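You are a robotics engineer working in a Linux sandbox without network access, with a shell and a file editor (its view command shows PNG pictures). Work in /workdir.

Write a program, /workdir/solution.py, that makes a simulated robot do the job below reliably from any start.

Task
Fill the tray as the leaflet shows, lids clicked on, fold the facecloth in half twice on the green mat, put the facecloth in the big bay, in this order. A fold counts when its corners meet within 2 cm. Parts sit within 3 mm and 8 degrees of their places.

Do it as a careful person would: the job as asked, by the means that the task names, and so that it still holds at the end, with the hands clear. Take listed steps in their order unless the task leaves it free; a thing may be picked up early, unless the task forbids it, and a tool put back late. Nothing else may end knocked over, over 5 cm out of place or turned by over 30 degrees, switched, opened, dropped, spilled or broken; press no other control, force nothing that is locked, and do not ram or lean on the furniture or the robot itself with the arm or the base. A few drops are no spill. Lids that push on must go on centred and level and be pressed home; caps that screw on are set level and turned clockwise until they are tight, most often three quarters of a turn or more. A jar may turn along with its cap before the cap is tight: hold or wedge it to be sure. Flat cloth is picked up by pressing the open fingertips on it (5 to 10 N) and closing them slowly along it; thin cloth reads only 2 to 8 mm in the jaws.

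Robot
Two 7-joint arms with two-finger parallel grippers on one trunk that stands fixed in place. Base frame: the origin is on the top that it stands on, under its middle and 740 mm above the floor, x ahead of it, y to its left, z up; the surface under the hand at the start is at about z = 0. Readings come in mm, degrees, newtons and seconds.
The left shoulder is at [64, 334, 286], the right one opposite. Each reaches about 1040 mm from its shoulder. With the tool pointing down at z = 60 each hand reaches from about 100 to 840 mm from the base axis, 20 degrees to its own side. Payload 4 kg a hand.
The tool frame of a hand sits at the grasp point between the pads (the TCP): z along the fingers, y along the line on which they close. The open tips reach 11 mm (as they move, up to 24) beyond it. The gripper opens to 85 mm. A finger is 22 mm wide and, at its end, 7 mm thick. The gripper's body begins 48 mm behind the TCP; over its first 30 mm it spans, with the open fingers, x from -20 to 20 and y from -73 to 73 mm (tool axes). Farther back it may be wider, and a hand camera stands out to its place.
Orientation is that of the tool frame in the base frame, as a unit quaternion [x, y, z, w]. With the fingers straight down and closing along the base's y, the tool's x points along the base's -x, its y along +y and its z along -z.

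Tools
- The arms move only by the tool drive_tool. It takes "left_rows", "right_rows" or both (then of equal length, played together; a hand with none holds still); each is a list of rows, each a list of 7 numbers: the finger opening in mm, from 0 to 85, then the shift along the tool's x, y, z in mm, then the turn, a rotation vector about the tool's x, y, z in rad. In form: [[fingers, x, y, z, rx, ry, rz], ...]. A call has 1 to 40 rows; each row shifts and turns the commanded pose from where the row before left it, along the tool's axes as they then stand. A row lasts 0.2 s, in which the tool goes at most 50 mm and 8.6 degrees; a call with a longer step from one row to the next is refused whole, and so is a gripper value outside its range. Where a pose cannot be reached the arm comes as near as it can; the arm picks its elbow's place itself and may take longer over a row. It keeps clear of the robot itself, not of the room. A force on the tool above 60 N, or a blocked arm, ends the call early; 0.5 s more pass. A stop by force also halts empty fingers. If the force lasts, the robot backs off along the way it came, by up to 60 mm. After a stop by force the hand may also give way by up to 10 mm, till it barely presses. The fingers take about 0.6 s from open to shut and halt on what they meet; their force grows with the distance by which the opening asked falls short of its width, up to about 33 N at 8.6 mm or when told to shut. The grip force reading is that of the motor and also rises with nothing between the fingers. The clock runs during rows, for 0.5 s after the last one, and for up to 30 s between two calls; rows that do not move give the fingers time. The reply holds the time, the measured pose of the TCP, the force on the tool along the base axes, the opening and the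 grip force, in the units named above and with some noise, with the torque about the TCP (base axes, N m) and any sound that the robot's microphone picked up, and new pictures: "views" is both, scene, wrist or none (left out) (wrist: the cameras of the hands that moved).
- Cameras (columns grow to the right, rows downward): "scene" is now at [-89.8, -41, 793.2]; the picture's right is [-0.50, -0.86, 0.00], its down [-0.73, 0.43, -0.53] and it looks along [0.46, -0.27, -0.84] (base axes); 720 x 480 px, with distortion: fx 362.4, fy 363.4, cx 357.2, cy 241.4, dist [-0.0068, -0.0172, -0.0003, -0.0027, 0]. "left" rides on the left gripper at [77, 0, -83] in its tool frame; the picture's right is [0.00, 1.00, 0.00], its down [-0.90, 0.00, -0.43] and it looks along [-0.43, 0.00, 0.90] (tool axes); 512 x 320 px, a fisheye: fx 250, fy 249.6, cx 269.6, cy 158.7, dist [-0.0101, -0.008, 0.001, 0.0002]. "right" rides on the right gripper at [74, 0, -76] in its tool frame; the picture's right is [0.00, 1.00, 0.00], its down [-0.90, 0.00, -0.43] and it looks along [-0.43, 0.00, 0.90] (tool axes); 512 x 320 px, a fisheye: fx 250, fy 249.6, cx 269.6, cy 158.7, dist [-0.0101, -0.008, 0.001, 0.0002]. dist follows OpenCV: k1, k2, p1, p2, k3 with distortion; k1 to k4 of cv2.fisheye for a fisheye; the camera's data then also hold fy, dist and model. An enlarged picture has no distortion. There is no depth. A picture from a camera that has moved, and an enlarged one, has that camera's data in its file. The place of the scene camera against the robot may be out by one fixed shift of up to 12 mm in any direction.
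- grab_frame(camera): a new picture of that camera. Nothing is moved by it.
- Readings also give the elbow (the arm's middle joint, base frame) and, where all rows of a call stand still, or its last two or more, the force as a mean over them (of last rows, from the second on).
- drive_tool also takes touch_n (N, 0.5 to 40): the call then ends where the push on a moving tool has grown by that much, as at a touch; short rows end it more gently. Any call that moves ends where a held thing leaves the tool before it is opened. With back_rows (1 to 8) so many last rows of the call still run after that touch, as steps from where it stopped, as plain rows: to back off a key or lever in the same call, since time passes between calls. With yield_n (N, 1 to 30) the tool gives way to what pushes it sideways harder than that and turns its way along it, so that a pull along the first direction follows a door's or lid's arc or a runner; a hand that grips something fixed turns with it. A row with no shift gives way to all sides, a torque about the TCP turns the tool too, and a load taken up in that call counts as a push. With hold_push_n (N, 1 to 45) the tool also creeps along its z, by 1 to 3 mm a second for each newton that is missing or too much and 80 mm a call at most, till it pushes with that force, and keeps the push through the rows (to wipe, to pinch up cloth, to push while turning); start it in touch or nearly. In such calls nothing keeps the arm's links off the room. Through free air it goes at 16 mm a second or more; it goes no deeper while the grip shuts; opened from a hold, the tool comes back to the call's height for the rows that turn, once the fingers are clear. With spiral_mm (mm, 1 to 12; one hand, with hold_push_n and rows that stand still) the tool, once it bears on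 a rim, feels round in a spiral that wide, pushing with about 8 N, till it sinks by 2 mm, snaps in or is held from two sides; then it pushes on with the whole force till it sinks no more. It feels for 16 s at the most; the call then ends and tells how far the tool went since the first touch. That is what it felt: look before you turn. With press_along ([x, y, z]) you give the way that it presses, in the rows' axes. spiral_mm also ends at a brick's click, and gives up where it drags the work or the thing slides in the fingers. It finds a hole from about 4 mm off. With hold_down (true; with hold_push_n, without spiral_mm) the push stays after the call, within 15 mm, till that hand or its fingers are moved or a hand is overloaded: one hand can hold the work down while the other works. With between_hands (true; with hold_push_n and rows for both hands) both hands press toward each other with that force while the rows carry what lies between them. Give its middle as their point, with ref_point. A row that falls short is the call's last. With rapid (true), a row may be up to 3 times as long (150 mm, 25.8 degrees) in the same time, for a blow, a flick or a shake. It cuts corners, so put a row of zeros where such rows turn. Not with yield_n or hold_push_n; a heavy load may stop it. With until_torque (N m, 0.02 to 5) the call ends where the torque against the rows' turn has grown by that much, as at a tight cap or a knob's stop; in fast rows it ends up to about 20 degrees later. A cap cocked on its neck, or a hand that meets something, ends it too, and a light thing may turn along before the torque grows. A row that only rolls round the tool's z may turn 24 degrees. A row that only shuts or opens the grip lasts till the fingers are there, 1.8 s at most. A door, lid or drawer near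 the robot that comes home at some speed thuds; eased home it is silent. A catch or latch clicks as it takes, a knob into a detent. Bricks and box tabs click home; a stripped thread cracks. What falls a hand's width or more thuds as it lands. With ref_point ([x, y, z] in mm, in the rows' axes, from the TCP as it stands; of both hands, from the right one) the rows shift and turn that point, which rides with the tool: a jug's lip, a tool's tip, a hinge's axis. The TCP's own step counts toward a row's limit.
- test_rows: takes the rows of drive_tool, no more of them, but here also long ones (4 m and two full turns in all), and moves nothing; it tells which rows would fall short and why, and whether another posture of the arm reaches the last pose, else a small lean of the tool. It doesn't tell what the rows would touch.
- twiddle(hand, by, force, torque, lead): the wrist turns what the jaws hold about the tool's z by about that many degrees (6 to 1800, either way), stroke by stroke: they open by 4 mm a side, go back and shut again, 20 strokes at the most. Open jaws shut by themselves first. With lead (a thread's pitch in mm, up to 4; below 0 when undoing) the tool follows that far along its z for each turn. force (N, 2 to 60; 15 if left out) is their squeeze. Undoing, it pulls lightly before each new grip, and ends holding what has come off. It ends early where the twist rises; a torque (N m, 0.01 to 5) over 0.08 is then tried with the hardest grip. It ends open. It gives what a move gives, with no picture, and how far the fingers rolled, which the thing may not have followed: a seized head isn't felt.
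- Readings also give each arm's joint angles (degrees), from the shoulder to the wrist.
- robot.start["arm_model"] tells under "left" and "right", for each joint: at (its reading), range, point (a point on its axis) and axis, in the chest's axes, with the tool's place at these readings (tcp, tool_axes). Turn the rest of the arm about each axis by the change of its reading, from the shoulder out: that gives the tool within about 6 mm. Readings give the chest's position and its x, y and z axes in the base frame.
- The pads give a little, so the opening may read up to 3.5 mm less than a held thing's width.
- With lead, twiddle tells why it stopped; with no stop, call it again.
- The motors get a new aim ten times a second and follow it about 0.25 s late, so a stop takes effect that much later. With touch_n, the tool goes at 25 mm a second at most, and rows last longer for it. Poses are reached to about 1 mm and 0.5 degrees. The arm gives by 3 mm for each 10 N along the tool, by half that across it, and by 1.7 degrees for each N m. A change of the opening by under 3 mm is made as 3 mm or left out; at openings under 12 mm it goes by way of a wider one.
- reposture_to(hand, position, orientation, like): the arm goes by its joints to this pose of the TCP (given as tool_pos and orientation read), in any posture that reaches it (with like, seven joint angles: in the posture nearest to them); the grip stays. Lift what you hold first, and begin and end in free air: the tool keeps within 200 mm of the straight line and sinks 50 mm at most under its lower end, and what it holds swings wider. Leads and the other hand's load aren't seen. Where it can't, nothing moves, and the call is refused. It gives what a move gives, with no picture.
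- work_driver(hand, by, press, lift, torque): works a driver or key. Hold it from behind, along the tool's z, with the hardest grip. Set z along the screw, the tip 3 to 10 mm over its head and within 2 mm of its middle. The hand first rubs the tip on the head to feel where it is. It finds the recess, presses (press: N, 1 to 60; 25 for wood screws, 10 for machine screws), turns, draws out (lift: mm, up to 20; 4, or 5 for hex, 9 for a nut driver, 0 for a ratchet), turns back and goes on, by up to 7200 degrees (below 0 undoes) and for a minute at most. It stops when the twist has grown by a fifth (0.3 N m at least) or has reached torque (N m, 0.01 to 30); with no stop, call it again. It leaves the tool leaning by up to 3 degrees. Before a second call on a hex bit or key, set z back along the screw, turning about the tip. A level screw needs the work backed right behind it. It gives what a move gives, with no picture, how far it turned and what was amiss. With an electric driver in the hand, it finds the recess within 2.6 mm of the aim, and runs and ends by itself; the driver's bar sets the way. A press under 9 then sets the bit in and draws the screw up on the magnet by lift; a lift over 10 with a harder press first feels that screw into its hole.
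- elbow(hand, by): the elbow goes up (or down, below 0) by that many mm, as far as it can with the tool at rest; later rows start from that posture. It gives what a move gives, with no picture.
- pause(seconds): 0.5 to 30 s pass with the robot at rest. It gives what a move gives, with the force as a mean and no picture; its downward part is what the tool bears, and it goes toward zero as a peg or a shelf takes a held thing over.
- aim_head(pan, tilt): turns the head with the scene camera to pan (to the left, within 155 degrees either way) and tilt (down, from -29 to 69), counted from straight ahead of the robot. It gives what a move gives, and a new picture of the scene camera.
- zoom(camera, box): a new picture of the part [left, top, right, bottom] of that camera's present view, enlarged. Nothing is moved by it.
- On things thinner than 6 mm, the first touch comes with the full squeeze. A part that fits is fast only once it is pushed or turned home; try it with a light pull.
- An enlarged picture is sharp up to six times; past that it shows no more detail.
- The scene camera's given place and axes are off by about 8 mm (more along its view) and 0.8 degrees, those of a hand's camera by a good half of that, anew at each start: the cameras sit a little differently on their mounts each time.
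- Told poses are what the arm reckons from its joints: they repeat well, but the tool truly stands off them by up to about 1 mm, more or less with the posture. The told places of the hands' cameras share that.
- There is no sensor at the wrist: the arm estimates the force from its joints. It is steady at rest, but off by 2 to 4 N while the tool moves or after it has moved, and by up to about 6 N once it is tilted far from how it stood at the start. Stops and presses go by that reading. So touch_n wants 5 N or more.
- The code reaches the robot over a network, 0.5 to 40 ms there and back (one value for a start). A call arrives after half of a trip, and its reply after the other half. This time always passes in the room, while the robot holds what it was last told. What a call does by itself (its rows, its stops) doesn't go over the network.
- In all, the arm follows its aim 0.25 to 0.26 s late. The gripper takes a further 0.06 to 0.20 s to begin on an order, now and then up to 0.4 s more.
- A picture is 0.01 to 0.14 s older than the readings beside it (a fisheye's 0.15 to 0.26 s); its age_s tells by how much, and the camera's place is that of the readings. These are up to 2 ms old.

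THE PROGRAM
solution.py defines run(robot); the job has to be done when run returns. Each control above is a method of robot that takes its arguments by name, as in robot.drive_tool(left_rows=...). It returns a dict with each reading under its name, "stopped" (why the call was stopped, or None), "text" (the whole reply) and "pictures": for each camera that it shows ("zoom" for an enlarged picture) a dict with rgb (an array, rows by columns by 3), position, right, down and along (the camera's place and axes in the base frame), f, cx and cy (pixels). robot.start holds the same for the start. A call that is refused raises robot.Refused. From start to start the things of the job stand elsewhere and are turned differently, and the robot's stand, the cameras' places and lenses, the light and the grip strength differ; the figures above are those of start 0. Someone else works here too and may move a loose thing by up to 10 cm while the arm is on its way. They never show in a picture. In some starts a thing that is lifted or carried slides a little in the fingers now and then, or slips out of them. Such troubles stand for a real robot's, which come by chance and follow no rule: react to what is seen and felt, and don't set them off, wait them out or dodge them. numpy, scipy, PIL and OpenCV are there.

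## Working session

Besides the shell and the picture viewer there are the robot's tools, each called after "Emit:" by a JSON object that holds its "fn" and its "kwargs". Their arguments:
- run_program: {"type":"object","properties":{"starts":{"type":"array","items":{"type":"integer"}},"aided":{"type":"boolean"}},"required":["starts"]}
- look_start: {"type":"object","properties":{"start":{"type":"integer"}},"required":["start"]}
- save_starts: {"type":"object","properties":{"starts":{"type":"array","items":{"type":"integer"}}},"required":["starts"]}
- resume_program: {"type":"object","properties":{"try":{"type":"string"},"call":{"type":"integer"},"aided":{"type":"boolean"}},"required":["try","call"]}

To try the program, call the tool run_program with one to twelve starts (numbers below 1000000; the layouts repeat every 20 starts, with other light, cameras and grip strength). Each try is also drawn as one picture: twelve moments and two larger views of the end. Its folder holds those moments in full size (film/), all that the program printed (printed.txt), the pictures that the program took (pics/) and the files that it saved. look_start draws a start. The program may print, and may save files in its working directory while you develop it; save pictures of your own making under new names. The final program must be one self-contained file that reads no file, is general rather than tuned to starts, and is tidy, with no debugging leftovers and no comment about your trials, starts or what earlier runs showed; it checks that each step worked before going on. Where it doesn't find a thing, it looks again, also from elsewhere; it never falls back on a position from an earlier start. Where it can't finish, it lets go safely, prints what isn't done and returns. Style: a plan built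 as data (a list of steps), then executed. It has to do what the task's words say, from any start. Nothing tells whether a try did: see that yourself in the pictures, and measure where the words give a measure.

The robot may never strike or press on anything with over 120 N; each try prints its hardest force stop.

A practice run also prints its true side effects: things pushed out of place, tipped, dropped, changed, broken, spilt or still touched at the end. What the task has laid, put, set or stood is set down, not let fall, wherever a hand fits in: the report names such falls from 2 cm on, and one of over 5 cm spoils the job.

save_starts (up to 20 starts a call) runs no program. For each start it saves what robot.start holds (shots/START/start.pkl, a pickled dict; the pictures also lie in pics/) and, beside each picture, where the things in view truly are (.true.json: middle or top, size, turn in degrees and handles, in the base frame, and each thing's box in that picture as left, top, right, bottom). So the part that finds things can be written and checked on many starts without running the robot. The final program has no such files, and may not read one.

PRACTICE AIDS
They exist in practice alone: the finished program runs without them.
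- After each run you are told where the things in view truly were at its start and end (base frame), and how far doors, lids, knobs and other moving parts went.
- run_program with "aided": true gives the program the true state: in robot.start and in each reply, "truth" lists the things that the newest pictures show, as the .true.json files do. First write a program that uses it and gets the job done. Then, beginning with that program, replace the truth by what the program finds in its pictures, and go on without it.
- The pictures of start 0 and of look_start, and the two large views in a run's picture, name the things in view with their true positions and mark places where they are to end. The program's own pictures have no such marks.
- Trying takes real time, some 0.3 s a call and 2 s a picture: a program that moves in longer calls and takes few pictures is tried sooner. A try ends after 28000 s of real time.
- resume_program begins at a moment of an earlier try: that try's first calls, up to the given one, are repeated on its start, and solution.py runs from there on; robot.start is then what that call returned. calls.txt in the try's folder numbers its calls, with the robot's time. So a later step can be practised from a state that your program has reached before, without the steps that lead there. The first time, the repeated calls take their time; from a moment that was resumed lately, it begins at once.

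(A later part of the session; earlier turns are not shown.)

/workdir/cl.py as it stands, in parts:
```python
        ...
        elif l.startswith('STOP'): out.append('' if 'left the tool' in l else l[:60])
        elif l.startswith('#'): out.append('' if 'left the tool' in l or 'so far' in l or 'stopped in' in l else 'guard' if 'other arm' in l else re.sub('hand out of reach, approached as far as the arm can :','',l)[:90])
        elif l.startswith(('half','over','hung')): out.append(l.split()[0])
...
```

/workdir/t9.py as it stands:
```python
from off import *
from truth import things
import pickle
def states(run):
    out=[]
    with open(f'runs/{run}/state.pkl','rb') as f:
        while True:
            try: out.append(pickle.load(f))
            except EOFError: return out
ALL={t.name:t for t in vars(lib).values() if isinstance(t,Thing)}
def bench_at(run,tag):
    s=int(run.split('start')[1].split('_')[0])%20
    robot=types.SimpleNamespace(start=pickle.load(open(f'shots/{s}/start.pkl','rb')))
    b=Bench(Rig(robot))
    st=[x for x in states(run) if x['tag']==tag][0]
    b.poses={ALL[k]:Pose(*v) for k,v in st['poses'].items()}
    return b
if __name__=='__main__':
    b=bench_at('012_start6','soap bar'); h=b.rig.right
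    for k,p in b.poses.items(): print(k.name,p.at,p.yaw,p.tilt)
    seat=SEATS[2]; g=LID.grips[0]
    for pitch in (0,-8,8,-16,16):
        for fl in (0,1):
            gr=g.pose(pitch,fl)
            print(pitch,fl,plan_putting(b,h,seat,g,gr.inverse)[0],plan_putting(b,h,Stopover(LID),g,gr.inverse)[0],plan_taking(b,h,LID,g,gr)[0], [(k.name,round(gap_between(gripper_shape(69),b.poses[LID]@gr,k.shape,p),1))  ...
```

View /workdir/v/m.png

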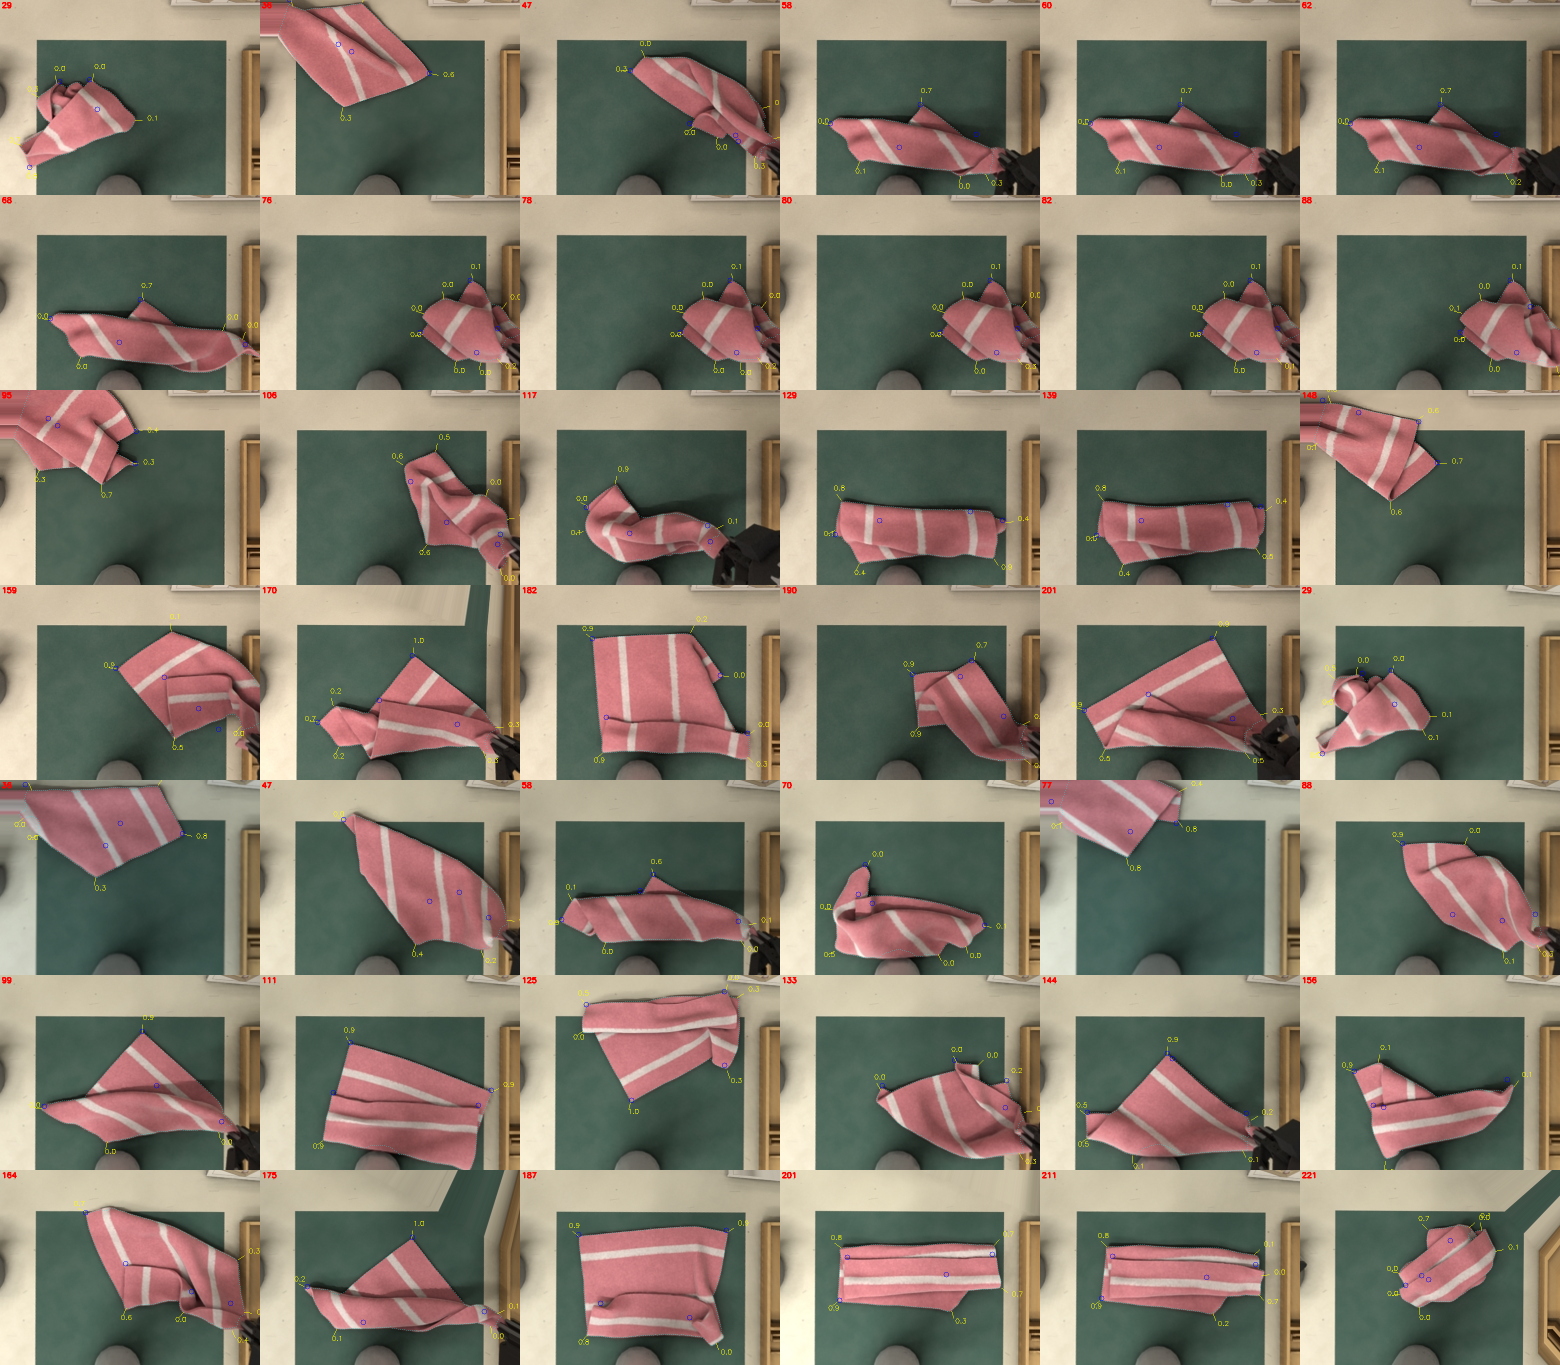

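```bash
cd /workdir && for s in 100 106 119 101 112 105; do echo == $s; grep -E "^stage" runs/029_start$s/log.txt | sed 's/\.//g; s/None//' | head -6; done; grep -E "^  # " runs/029_start100/log.txt | head -7 | cut -c1-200 | sed 's/hand out of reach, approached as far as the arm can//'; python3 cl.py 029_start101 029_start104 029_start110 029_start112 | sed -E 's/>short[0-9]+short[0-9]+ lay-?[0-9]+-/lay/g; s/ > >/ >/g; s/ GAP.*//' | cut -c1-200; python3 t15.py 6 029_start100:47,58,70,101 029_start101:47,58,70,84,85,83 029_start104:47,58,70 029_start110:47,58,70,60,68 029_start112:47,58,70,83,84,85
```

```text
== 100
stage 0  [95 38 57 48 -32 106 -100] [-5 16 27 98 -8 68 8]
stage 0  [91 35 42 47 -23 104 -105] [4 17 40 98 -12 69 23]
stage 1  [88 33 33 49 -18 101 -106] [22 24 68 98 -23 73 36]
stage 0  [80 30 11 58 -6 93 -104] [21 23 65 98 -22 73 34]
stage 0  [51 44 -70 45 45 108 -124] [19 23 64 98 -22 72 34]
stage 0  [47 52 -74 58 50 98 -104] [19 23 63 98 -22 72 34]
== 106
stage 0  [95 37 54 48 -31 105 -101] [-28 15 -2 97 0 68 -0]
stage 0  [93 35 47 48 -26 104 -103] [-13 15 16 98 -4 68 15]
stage 1  [87 34 33 48 -18 102 -108] [-10 16 20 97 -6 68 16]
stage 0  [87 34 33 47 -18 103 -108] [-5 16 27 98 -8 68 18]
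stage 0  [83 33 22 47 -12 102 -112] [3 17 38 98 -11 69 23]
stage 1  [81 31 18 51 -10 98 -106] [24 27 74 99 -26 75 40]
== 119
stage 0  [92 36 48 47 -27 105 -103] [-27 15 -1 97 0 68 -0]
stage 0  [87 34 35 47 -20 103 -107] [-13 16 16 97 -5 68 15]
stage 0  [88 35 37 47 -20 103 -107] [-4 17 29 97 -8 69 19]
stage 0  [60 37 -35 44 21 103 -129] [5 18 41 98 -13 69 24]
stage 0  [62 36 -28 45 16 102 -127] [14 21 55 98 -18 71 30]
== 101
stage 0  [92 36 46 47 -26 104 -104] [-24 15 3 97 -1 68 1]
stage 1  [87 35 35 46 -19 103 -107] [-13 16 17 97 -5 69 16]
stage -1  [86 34 32 46 -18 103 -108] [-9 16 22 97 -6 68 17]
stage 0  [84 33 25 47 -14 102 -110] [-5 16 27 97 -8 69 19]
stage 1  [74 33 2 46 -1 101 -117] [5 18 42 97 -13 70 24]
stage -1  [74 32 2 47 -0 100 -118] [9 18 47 98 -14 70 26]
== 112
stage 0  [97 39 61 48 -35 107 -98] [-26 15 0 97 0 68 0]
stage 1  [89 34 38 48 -20 103 -107] [-11 16 20 97 -6 68 17]
stage 0  [87 34 33 48 -18 102 -107] [-0 16 33 98 -9 69 21]
stage 1  [79 32 12 47 -6 101 -114] [4 17 39 98 -12 70 23]
stage -1  [78 32 11 47 -6 101 -115] [8 18 45 98 -13 69 24]
== 105
stage 0  [95 36 54 49 -30 105 -101] [-29 15 -3 97 1 68 -1]
stage 1  [92 35 43 48 -24 104 -104] [-4 16 27 98 -8 68 19]
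stage -1  [91 35 43 48 -24 104 -104] [0 16 33 98 -9 69 20]
  # 24 right  : row 1
  # 25 left  : row 1
  # 88 left  : row 7 (row 7: the arm would meet the other arm; short by 25.0 mm and 6.0 degrees)
  # 108 left  : row 7 (row 7: the arm would meet the other arm; short by 17.0 mm and 1.0 degrees)
  # 114 left  : row 11 (row 11: the arm would meet the other arm; short by 20.0 mm and 6.0 degrees)
  # 129 left  : row 11 (row 11: the arm would meet the other arm; short by 46.0 mm and 1.0 degrees)
  # 130 left  : row 1 (row 1: the arm would meet the other arm; short by 5.0 mm and 0.0 degrees)
== 029_start101 
 see29 .24 stage 0 PL w8.4 0:52 >  | see36 .37 PR w6.5 2:22 > 
 see47 .44 PL w6.8 0:76 > lay307 >  | see58 .47 PL w7.1 1:19 > lay236 > 
 see70 .71 stage 1 PL w4.3 0:24 PR w4.3 3:19 >  | see84 .73 stage -1 PL w3.1 1:20 PR w4.7 2:13 >short9LOST > 
 see99 .41 stage 0 PL w7.8 0:17 >  | see106 .42 PR w6.5 1:17 > 
 see117 .42 PL w4.0 2:29 > lay30-324 >  | see128 .42 PL w4.3 0:14 > lay228 > 
 see140 .73 stage 1 PL w6.5 3:24 PR w4.3 0:26 >  | see154 .72 stage -1 PL w4.7 2:14 PR w4.0 1:6 > > >
== 029_start104 
 see29 .23 stage 0 PL w4.5 0:58 >  | see36 .48 PR w4.5 2:25 > 
 see47 .32 PL w11.5 3:55 > lay251 >  | see58 .35 PL w8.4 3:47 > lay285 > 
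 see71 .37 stage 0 PL w8.4 3:55 >  | see78 .39 PR w5.3 2:17 > 
 see89 .38 PL w5.3 0:67 > lay0-325 >  | see100 .41 PL w4.5 1:18 > lay237 > 
 see112 .7 stage 1 PL w4.5 0:20 PR w3.9 3:18 >  | see126 .76 stage -1 PL w4.8 1:16 PR w4.5 2:14 > > >
== 029_start110 
 see29 .23 stage 0 PL w8.3 0:62 >  | see36 .35 PR w4.4 2:12 > 
 see47 .44 PL w7.5 0:37 > lay30-335 >  | see58 .34 PL w6.5 1:21 > lay243 > 
 see70 .38 stage 0 PR w5.2 3:9 >  | see79 .41 PL w4.4 2:17 > lay30-335 > 
 see90 .56 PL w3.9 2:16 > lay288 >  | see102 .73 stage 1 PL w3.9 1:19 PR w6.0 0:19 > 
 see116 .68 stage -1 PL w4.4 2:12 PR w3.9 3:8 > > >
== 029_start112 
 see29 .24 stage 0 PL w3.7 0:33 >  | see36 .51 PR w8.1 2:28 > 
 see47 .4 PL w8.7 0:83 > lay286 >  | see58 .35 PL w3.1 3:18 > lay220 > 
 see70 .39 stage 1  | see72 .39 PR w10.5 1:22 
 see82 .39 PL w6.8 0:22 >  | see89 .44 PR w7.8 2:21 > 
 see100 .37 PL w8.7 3:73 > lay269 >  | see111 .4 PL w8.1 0:25 > lay-30-336 > 
 see123 .41 stage 0 PL w7.1 0:17 >  | see130 .53 PR w5.9 2:18 > 
 see141 .38 PL w8.1 0:84 > lay301 >  | see152 .6 PL w4.3 1:29 > lay248 > 
 see164 .72 stage 1 PL w10.8 0:23 PR w4.3 3:29 >  | see178 .73 stage -1 PL w6.8 1:16 PR w5.9 2:7 > > >
```

View /workdir/v/m.png

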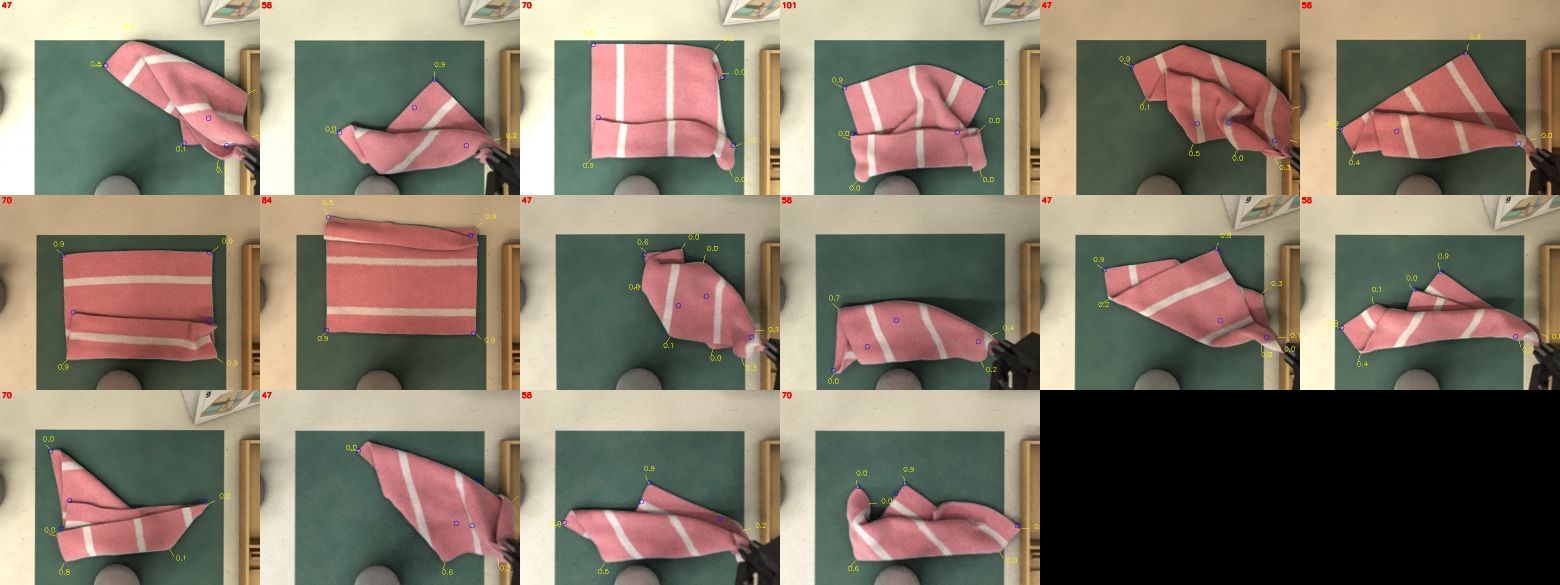

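```bash
cd /workdir && wc -l src/*.py && cat build.py
```

```text
   108 src/a_base.py
   113 src/a_pictures.py
   189 src/b_robot.py
   259 src/c_shapes.py
   242 src/d_fit.py
   271 src/e_bench.py
   291 src/f_parts.py
   592 src/g_cloth.py
  2065 total
import sys,glob,re,pickle,base64,zlib,os
src=''.join(open(f).read() for f in sorted(glob.glob('/workdir/src/*.py')))
open('/workdir/lib.py','w').write(src+'\ndef log(*a): print(*a)\n')
files=[a for a in sys.argv[1:] if a.endswith('.py')]; froms=[a for a in sys.argv[1:] if not a.endswith('.py')]
if files:
    saved={}
    for run in froms:   # runs that may be resumed
        n=int(re.search(r'start(\d+)',run)[1]); d='/workdir/runs/'+run
        st=pickle.load(open(d+'/first.pkl' if os.path.exists(d+'/first.pkl') else f'/workdir/shots/{n}/start.pkl','rb'))
        st['pictures']={k:{a:b for a,b in p.items() if a!='rgb'} for k,p in st['pictures'].items()}
        states=[]
        with open(d+'/state.pkl','rb') as f:
            while f.peek(1): states.append(pickle.load(f))
        saved[n]=(st,states)
    src+='\nSAVED=%r\n'%base64.b64encode(zlib.compress(pickle.dumps(saved)))+open('/workdir/dev/common.py').read()+''.join(open(f).read() for f in files)
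else:
    src=''.join(l for l in src.splitlines(True) if not re.match(r'\s*log\(',l))
open('/workdir/solution.py','w').write(src)
compile(src,'solution.py','exec')
```

```bash
cd /workdir && cat src/a_base.py src/a_pictures.py src/b_robot.py
```

```text
"""Packs a wash set: fills the tray, folds the facecloth twice and lays it in the big bay."""
import contextlib
import functools
import itertools
from dataclasses import dataclass

import cv2
import numpy as np
from scipy import ndimage, optimize
from scipy.spatial.transform import Rotation

UP = np.array([0.0, 0.0, 1.0])


class StepFailed(Exception):
    """A step could not be done, or its check did not pass."""


# ---------------------------------------------------------------- geometry

def unit(v):
    v = np.asarray(v, float)
    return v / np.maximum(np.linalg.norm(v, axis=-1, keepdims=True), 1e-9)


def norm(v):
    return float(np.linalg.norm(v))


def wrap(angle, period=360.0):
    return (angle + period / 2) % period - period / 2


def heading(v):
    return float(np.degrees(np.arctan2(v[1], v[0])))


def toward(angle):
    return np.array([np.cos(np.radians(angle)), np.sin(np.radians(angle)), 0.0])


def at_height(p, z):
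    return np.array([p[0], p[1], z], float)


def turn(vector):
    return Rotation.from_rotvec(vector).as_matrix()


def turn_z(angle):
    return turn(UP * np.radians(angle))


def turn_between(a, b):
    """The rotation vector, in the axes of a, that takes the axes a to the axes b."""
    return Rotation.from_matrix(a.T @ b).as_rotvec()


def hand_axes(facing, lean=0.0, lean_to=0.0):
    """Fingers down with the camera toward `facing`; the wrist then leans by `lean` toward `lean_to`."""
    x = toward(facing)
    down = np.column_stack([x, np.cross(-UP, x), -UP])
    return turn(toward(lean_to + 90) * np.radians(lean)) @ down


def split_axes(axes):
    """A hand's axes as its facing and its lean (a rotation vector)."""
    axis = np.cross(-UP, axes[:, 2])
    lean = unit(axis) * np.arctan2(norm(axis), -axes[2, 2])
    return heading(turn(-lean) @ axes[:, 0]), lean


class Pose:
    """A place with axes. `pose @ x` takes points or another pose from its frame to the outer one."""

    def __init__(self, at=(0, 0, 0), axes=None):
        self.at = np.array(at, float)
        self.axes = np.eye(3) if axes is None else axes

    def __matmul__(self, other):
        if isinstance(other, Pose):
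            return Pose(self @ other.at, self.axes @ other.axes)
        return np.asarray(other, float) @ self.axes.T + self.at

    @property
    def inverse(self):
        return Pose(-self.at @ self.axes, self.axes.T)

    @property
    def yaw(self):
        return heading(self.axes[:, 0])

    @property
    def tilt(self):
        return float(np.degrees(np.arccos(np.clip(self.axes[2, 2], -1, 1))))

    def shifted(self, by):
        return Pose(self.at + by, self.axes)

    def raised(self, by):
        return self.shifted(UP * by)

    def angle_to(self, other):
        return float(np.degrees(norm(turn_between(self.axes, other.axes))))


def standing(x, y, z=0.0, yaw=0.0):
    return Pose((x, y, z), turn_z(yaw))


# ---------------------------------------------------------------- pictures

class View:
    """An undistorted picture of a hand's camera. Its pose follows that camera's mount correction."""

    def __init__(self, picture, hand):
        self.rgb = np.asarray(picture["rgb"], np.uint8)
        self.f = float(picture["f"])
        self.middle = np.array([picture["cx"], picture["cy"]], float)
        self.told_eye = np.array(picture["position"], float)
        self.told_axes = camera_axes(picture)
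        self.mount, self.table_tint = hand.mount, hand.table_tint
        self.tool = Pose(hand.pose.at, self.told_axes @ hand.camera.axes.T)
        self.opening = hand.width
        self.other_hand = hand.other.bodies()
        self.memo = {}

    @property
    def eye(self):
        return self.told_eye + self.told_axes @ self.mount[:3]

    @property
    def axes(self):
        return self.told_axes @ turn(np.radians(self.mount[3:]))

    def project(self, points):
        local = (np.asarray(points, float) - self.eye) @ self.axes
        return local[..., :2] / np.maximum(local[..., 2:], 1e-3) * self.f + self.middle

    def rays(self, pixels):
        flat = (np.asarray(pixels, float) - self.middle) / self.f
        return unit(np.concatenate([flat, np.ones_like(flat[..., :1])], -1) @ self.axes.T)

    def on_level(self, pixels, z):
        rays, eye = self.rays(pixels), self.eye
        return eye + rays * (z - eye[2]) / np.minimum(rays[..., 2:], -1e-3)

    def frames(self, pixels, border=2):
        size = np.array(self.rgb.shape[1::-1])
        return np.all((pixels >= border) & (pixels <= size - 1 - border), -1)


def camera_axes(picture):
    return Rotation.from_matrix(np.column_stack([picture[k] for k in ("right", "down", "along")])).as_matrix()


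def sample(image, pixels):
    """Bilinear values of an image at an array of (column, row) pixels."""
    flat = np.clip(pixels, -1e4, 1e4).astype(np.float32).reshape(-1, 2)
    grid = np.concatenate([flat, np.zeros((1024 - len(flat) % 1024, 2), np.float32)]).reshape(-1, 1024, 2)
    values = cv2.remap(image, grid, None, cv2.INTER_LINEAR, borderMode=cv2.BORDER_REPLICATE)
    return values.reshape((-1,) + image.shape[2:])[:len(flat)].reshape(pixels.shape[:-1] + image.shape[2:])


def disc(radius):
    return cv2.getStructuringElement(cv2.MORPH_ELLIPSE, (2 * radius + 1,) * 2)


def per_view(function):
    """Works a picture's derived map out only once."""
    @functools.wraps(function)
    def remembered(view, *arguments):
        if (function, arguments) not in view.memo:
            view.memo[function, arguments] = function(view, *arguments)
        return view.memo[function, arguments]
    return remembered


def tints(rgb):
    """Logs of red over green, of green over blue and of the brightness."""
    logs = np.log(cv2.GaussianBlur(rgb.astype(np.float32), (0, 0), 1) + 6)
    return np.dstack([logs[..., 0] - logs[..., 1], logs[..., 1] - logs[..., 2], logs.max(2)])


def usual_tint(rgb):
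    """A first guess of the table's tint: the middle of the brighter half of a picture."""
    values = tints(np.asarray(rgb)).reshape(-1, 3)
    return np.median(values[values[:, 2] > np.median(values[:, 2])], 0)


# Each paint against the table: its palest tint, its deepest tint, a tolerance, and its range of brightness.
PAINTS = {
    "wood": ((0.14, 0.19), (0.25, 0.37), 0.06, (-1.3, 1.0)),
    "brown": ((0.14, 0.08), (0.32, 0.26), 0.05, (-2.0, -0.2)),
    "horn": ((0.22, 0.10), (0.45, 0.32), 0.07, (-3.0, -0.7)),
    "teal": ((-0.3, 0.02), (-0.9, 0.09), 0.08, (-1.2, 1.0)),
    "mat": ((-0.26, -0.02), (-0.34, -0.02), 0.06, (-2.0, -0.4)),
    "cream": ((0.02, 0.05), (0.04, 0.10), 0.03, (0.0, 1.0)),
    "blue": ((-0.22, -0.33), (-0.7, -0.8), 0.09, (-1.6, 0.6)),
    "sky": ((-0.15, -0.17), (-0.3, -0.33), 0.05, (-0.9, 1.0)),
    "orange": ((0.21, 0.42), (0.4, 1.3), 0.07, (-0.8, 1.0)),
    "red": ((0.35, 0.0), (1.2, 0.0), 0.1, (-1.2, 1.0)),
    "white": ((-0.01, -0.04), (-0.02, -0.1), 0.05, (-0.6, 1.0)),
    "paper": ((-0.02, -0.1), (0.08, 0.08), 0.06, (-0.3, 1.0)),
    "": ((0.0, 0.0), (0.1, 0.1), 0.1, (-3.0, 1.0)),
}


@per_view
def tint_map(view):
    return tints(view.rgb) - view.table_tint.astype(np.float32)


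@per_view
def paint_map(view, paint):
    """For each pixel, from 0 to 1, how much it looks like this paint."""
    pale, deep, tolerance, brightness = (np.float32(value) for value in PAINTS[paint])
    tint, light = tint_map(view)[..., :2] - pale, tint_map(view)[..., 2]
    share = np.clip(tint @ (deep - pale) / np.sum((deep - pale) ** 2), 0, 1)
    miss = np.sum((tint - share[..., None] * (deep - pale)) ** 2, -1) / tolerance ** 2
    return np.exp(-0.5 * (miss + ((light - np.clip(light, *brightness)) / 0.35) ** 2))


# ---------------------------------------------------------------- the robot

UPPER_ARM, FOREARM, WRIST_TO_TCP = 421.0, 314.0, 309.5
ROW_TIME = 0.2
FAST, STEADY, CARRYING, SLOW = 230.0, 130.0, 90.0, 50.0


def tip_reach(opening):
    """How far the fingertips stand beyond the TCP at this opening."""
    return float(np.interp(opening, [0, 20, 40, 60, 70, 85], [24.0, 24.1, 22.5, 19.0, 16.4, 11.0]))


class Hand:
    def __init__(self, rig, side):
        self.rig, self.side = rig, side
        start = rig.robot.start
        points = np.array(start["arm_model"][side]["point"]) + start["chest position"]
        self.shoulder = at_height(points[0], points[1][2])
        self.lens = start["pictures"][side]
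        self.camera = self.pose.inverse @ Pose(self.lens["position"], camera_axes(self.lens))
        self.wrist = wrist_shape(self.camera.at)
        self.mount = np.zeros(6)
        self.table_tint = usual_tint(self.lens["rgb"])
        self.fingers = 85.0

    @property
    def other(self):
        return self.rig.left if self is self.rig.right else self.rig.right

    def reading(self, name):
        return np.array(self.rig.readings[f"{self.side}_{name}"], float)

    @property
    def pose(self):
        return Pose(self.reading("tool_pos"), Rotation.from_quat(self.reading("orientation")).as_matrix())

    @property
    def width(self):
        return float(self.reading("width"))

    @property
    def force(self):
        return self.reading("ft_force")

    def outward(self, point):
        return heading(np.asarray(point) - self.shoulder)

    def wrist_angles(self, pose):
        """The forearm's twist, the wrist's bend and the hand's roll at this pose, with the elbow up."""
        span = pose @ [0, 0, -WRIST_TO_TCP] - self.shoulder
        length, out = norm(span), toward(heading(span))
        cosine = (length ** 2 + FOREARM ** 2 - UPPER_ARM ** 2) / (2 * length * FOREARM)
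        dip = np.arccos(np.clip(cosine, -1, 1)) - np.arcsin(span[2] / length)
        forearm = [-UP * np.cos(dip) - out * np.sin(dip), [-out[1], out[0], 0], out * np.cos(dip) - UP * np.sin(dip)]
        (_, _, xz), (_, _, yz), (zx, zy, zz) = np.array(forearm) @ pose.axes
        return np.degrees([np.arctan2(yz, xz), np.arccos(np.clip(zz, -1, 1)), np.arctan2(zy, zx)])

    def roll(self, pose):
        """How far the camera is turned from facing away from the shoulder; the joint ends at 175."""
        return self.wrist_angles(pose)[2]

    def slack(self, pose):
        """The least room, in mm or degrees, that the joints have at this pose."""
        length = norm(pose @ [0, 0, -WRIST_TO_TCP] - self.shoulder)
        twist, bend, roll = np.abs(self.wrist_angles(pose))
        return min(UPPER_ARM + FOREARM - 6 - length, length - 262, 110 - twist, 114 - bend, bend - 12, 155 - roll)

    def leaned(self, point, facing, room=8):
        """The most upright pose at this point that the arm reaches with some room."""
        poses = [Pose(point, hand_axes(facing, sign * lean, self.outward(point)))
                 for lean in range(0, 61, 3) for sign in (-1, 1)]
        return next((p for p in poses if self.slack(p) >= room), None) or max(poses, key=self.slack)

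    def drawn_in(self, pose):
        """This pose, drawn toward the shoulder as far as the arm's length asks."""
        span = pose @ [0, 0, -WRIST_TO_TCP] - self.shoulder
        excess = norm(span[:2]) - np.sqrt(max((UPPER_ARM + FOREARM - 11) ** 2 - span[2] ** 2, 0))
        return pose.shifted(-toward(heading(span)) * max(excess, 0))

    def between(self, start, goal):
        """The straight way between two poses as a function of the share gone, and its turn in degrees."""
        (facing, lean), (goal_facing, goal_lean) = split_axes(start.axes), split_axes(goal.axes)
        rolled = self.roll(goal) - self.roll(start)
        swing = rolled + wrap(goal_facing - facing - rolled)

        def pose_at(share):
            return Pose(start.at + (goal.at - start.at) * share,
                        turn(lean + (goal_lean - lean) * share) @ hand_axes(facing + swing * share))
        return pose_at, abs(swing) * 0.3 + np.hypot(swing * 0.7, np.degrees(norm(goal_lean - lean)))

    def move(self, *poses, speed=FAST, fingers=None, rest=0, **options):
        if fingers is not None:
            self.fingers = float(np.clip(fingers, 0, 85))
        return self.rig.move({self: poses}, speed, rest, **options)

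    def shift(self, by, **options):
        return self.move(self.pose.shifted(by), **options)

    def settle_at(self, pose, within=0.35):
        """Goes to a pose nearby and takes out what is left of the error."""
        for _ in range(3):
            if norm(self.pose.at - pose.at) < within and self.pose.angle_to(pose) < 0.4:
                break
            self.move(pose, speed=SLOW, rest=1)

    def set_fingers(self, opening, rows=1, rest=1, **options):
        steps = list(np.linspace(min(self.width, 85), opening, rows + 1)[1:]) + [opening] * rest
        self.fingers = float(opening)
        return self.rig.drive({self: [[w, 0, 0, 0, 0, 0, 0] for w in np.clip(steps, 0, 85)]}, **options)

    def stay(self, rows, **options):
        return self.rig.drive({self: [[self.fingers, 0, 0, 0, 0, 0, 0]] * rows}, **options)

    def press_down(self, force, rows, **options):
        return self.stay(rows, hold_push_n=force, press_along=(-UP @ self.pose.axes).tolist(), **options)

    def bodies(self):
        return [(gripper_shape(round(self.width)), self.pose), (self.wrist, self.pose)]

    def gap_to_other(self, pose, other_pose=None, limit=30.0):
        """The room between both hands at these poses."""
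        for pair in itertools.product(*((gripper_shape(40), hand.wrist) for hand in (self, self.other))):
            limit = gap_between(pair[0], pose, pair[1], other_pose or self.other.pose, limit)
        return limit

    def look(self, point=None, radius=None):
        """An enlarged picture around a point, or a wide one of all that lies before the fingers."""
        height, width = self.lens["rgb"].shape[:2]
        middle, half = np.array([self.lens["cx"], 140.0]), 140.0
        if point is not None:
            local = (self.pose @ self.camera).inverse @ point - self.mount[:3]
            off_axis = np.arctan2(norm(local[:2]), local[2])
            middle = unit(local[:2]) * off_axis * self.lens["f"] + [self.lens["cx"], self.lens["cy"]]
            half = float(np.clip(self.lens["f"] * np.arctan2(radius, norm(local)), 36, 150))
        middle = np.clip(middle, half, [width - half, height - half])
        box = [int(round(v)) for v in (*(middle - half), *(middle + half))]
        return View(self.rig.call("zoom", camera=self.side, box=box)["pictures"]["zoom"], self)


class Rig:
    """The robot with its latest readings."""

    def __init__(self, robot):
        self.robot = robot
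        self.readings = dict(robot.start)
        self.clicks = 0
        self.left, self.right = Hand(self, "left"), Hand(self, "right")

    def call(self, name, **arguments):
        try:
            reply = getattr(self.robot, name)(**arguments)
        except self.robot.Refused as refusal:
            raise StepFailed(f"the robot refused {name}: {refusal}") from None
        self.readings.update(reply)
        self.clicks += any(sound in str(reply.get("heard")) for sound in ("click", "snap"))
        return reply

    def drive(self, rows, **options):
        """Plays rows for one hand or both; returns the reply of the last call made."""
        for first in range(0, len(next(iter(rows.values()))), 40):
            lists = {f"{hand.side}_rows": np.array(r[first:first + 40], float).tolist() for hand, r in rows.items()}
            reply = self.call("drive_tool", **lists, **options)
            if reply["stopped"]:
                break
        return reply

    def move(self, paths, speed=FAST, rest=0, **options):
        """Takes each hand through its poses, all in step, easing in and out."""
        last = {hand: hand.pose for hand in paths}
        rows = {hand: [] for hand in paths}
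        legs = list(zip(*paths.values()))
        for number, goals in enumerate(legs):
            ways = {hand: hand.between(last[hand], goal) for hand, goal in zip(paths, goals)}
            count = max(max(norm(way(1).at - way(0).at) / (speed * ROW_TIME), angle / np.clip(speed / 20, 3, 7.5))
                        for way, angle in ways.values())
            steps = [1.0] * max(1, int(np.ceil(count)))
            if speed > SLOW and count > 0.6:
                steps = [0.45] * (number == 0) + steps + [0.6, 0.25] * (number == len(legs) - 1)
            for share in np.cumsum(steps) / sum(steps):
                for hand, (way, _) in ways.items():
                    pose = way(share)
                    rows[hand].append([hand.fingers, *(last[hand].inverse @ pose.at),
                                       *turn_between(last[hand].axes, pose.axes)])
                    last[hand] = pose
        for hand in paths:
            rows[hand] += [[hand.fingers, 0, 0, 0, 0, 0, 0]] * rest
        return self.drive(rows, **options)
```

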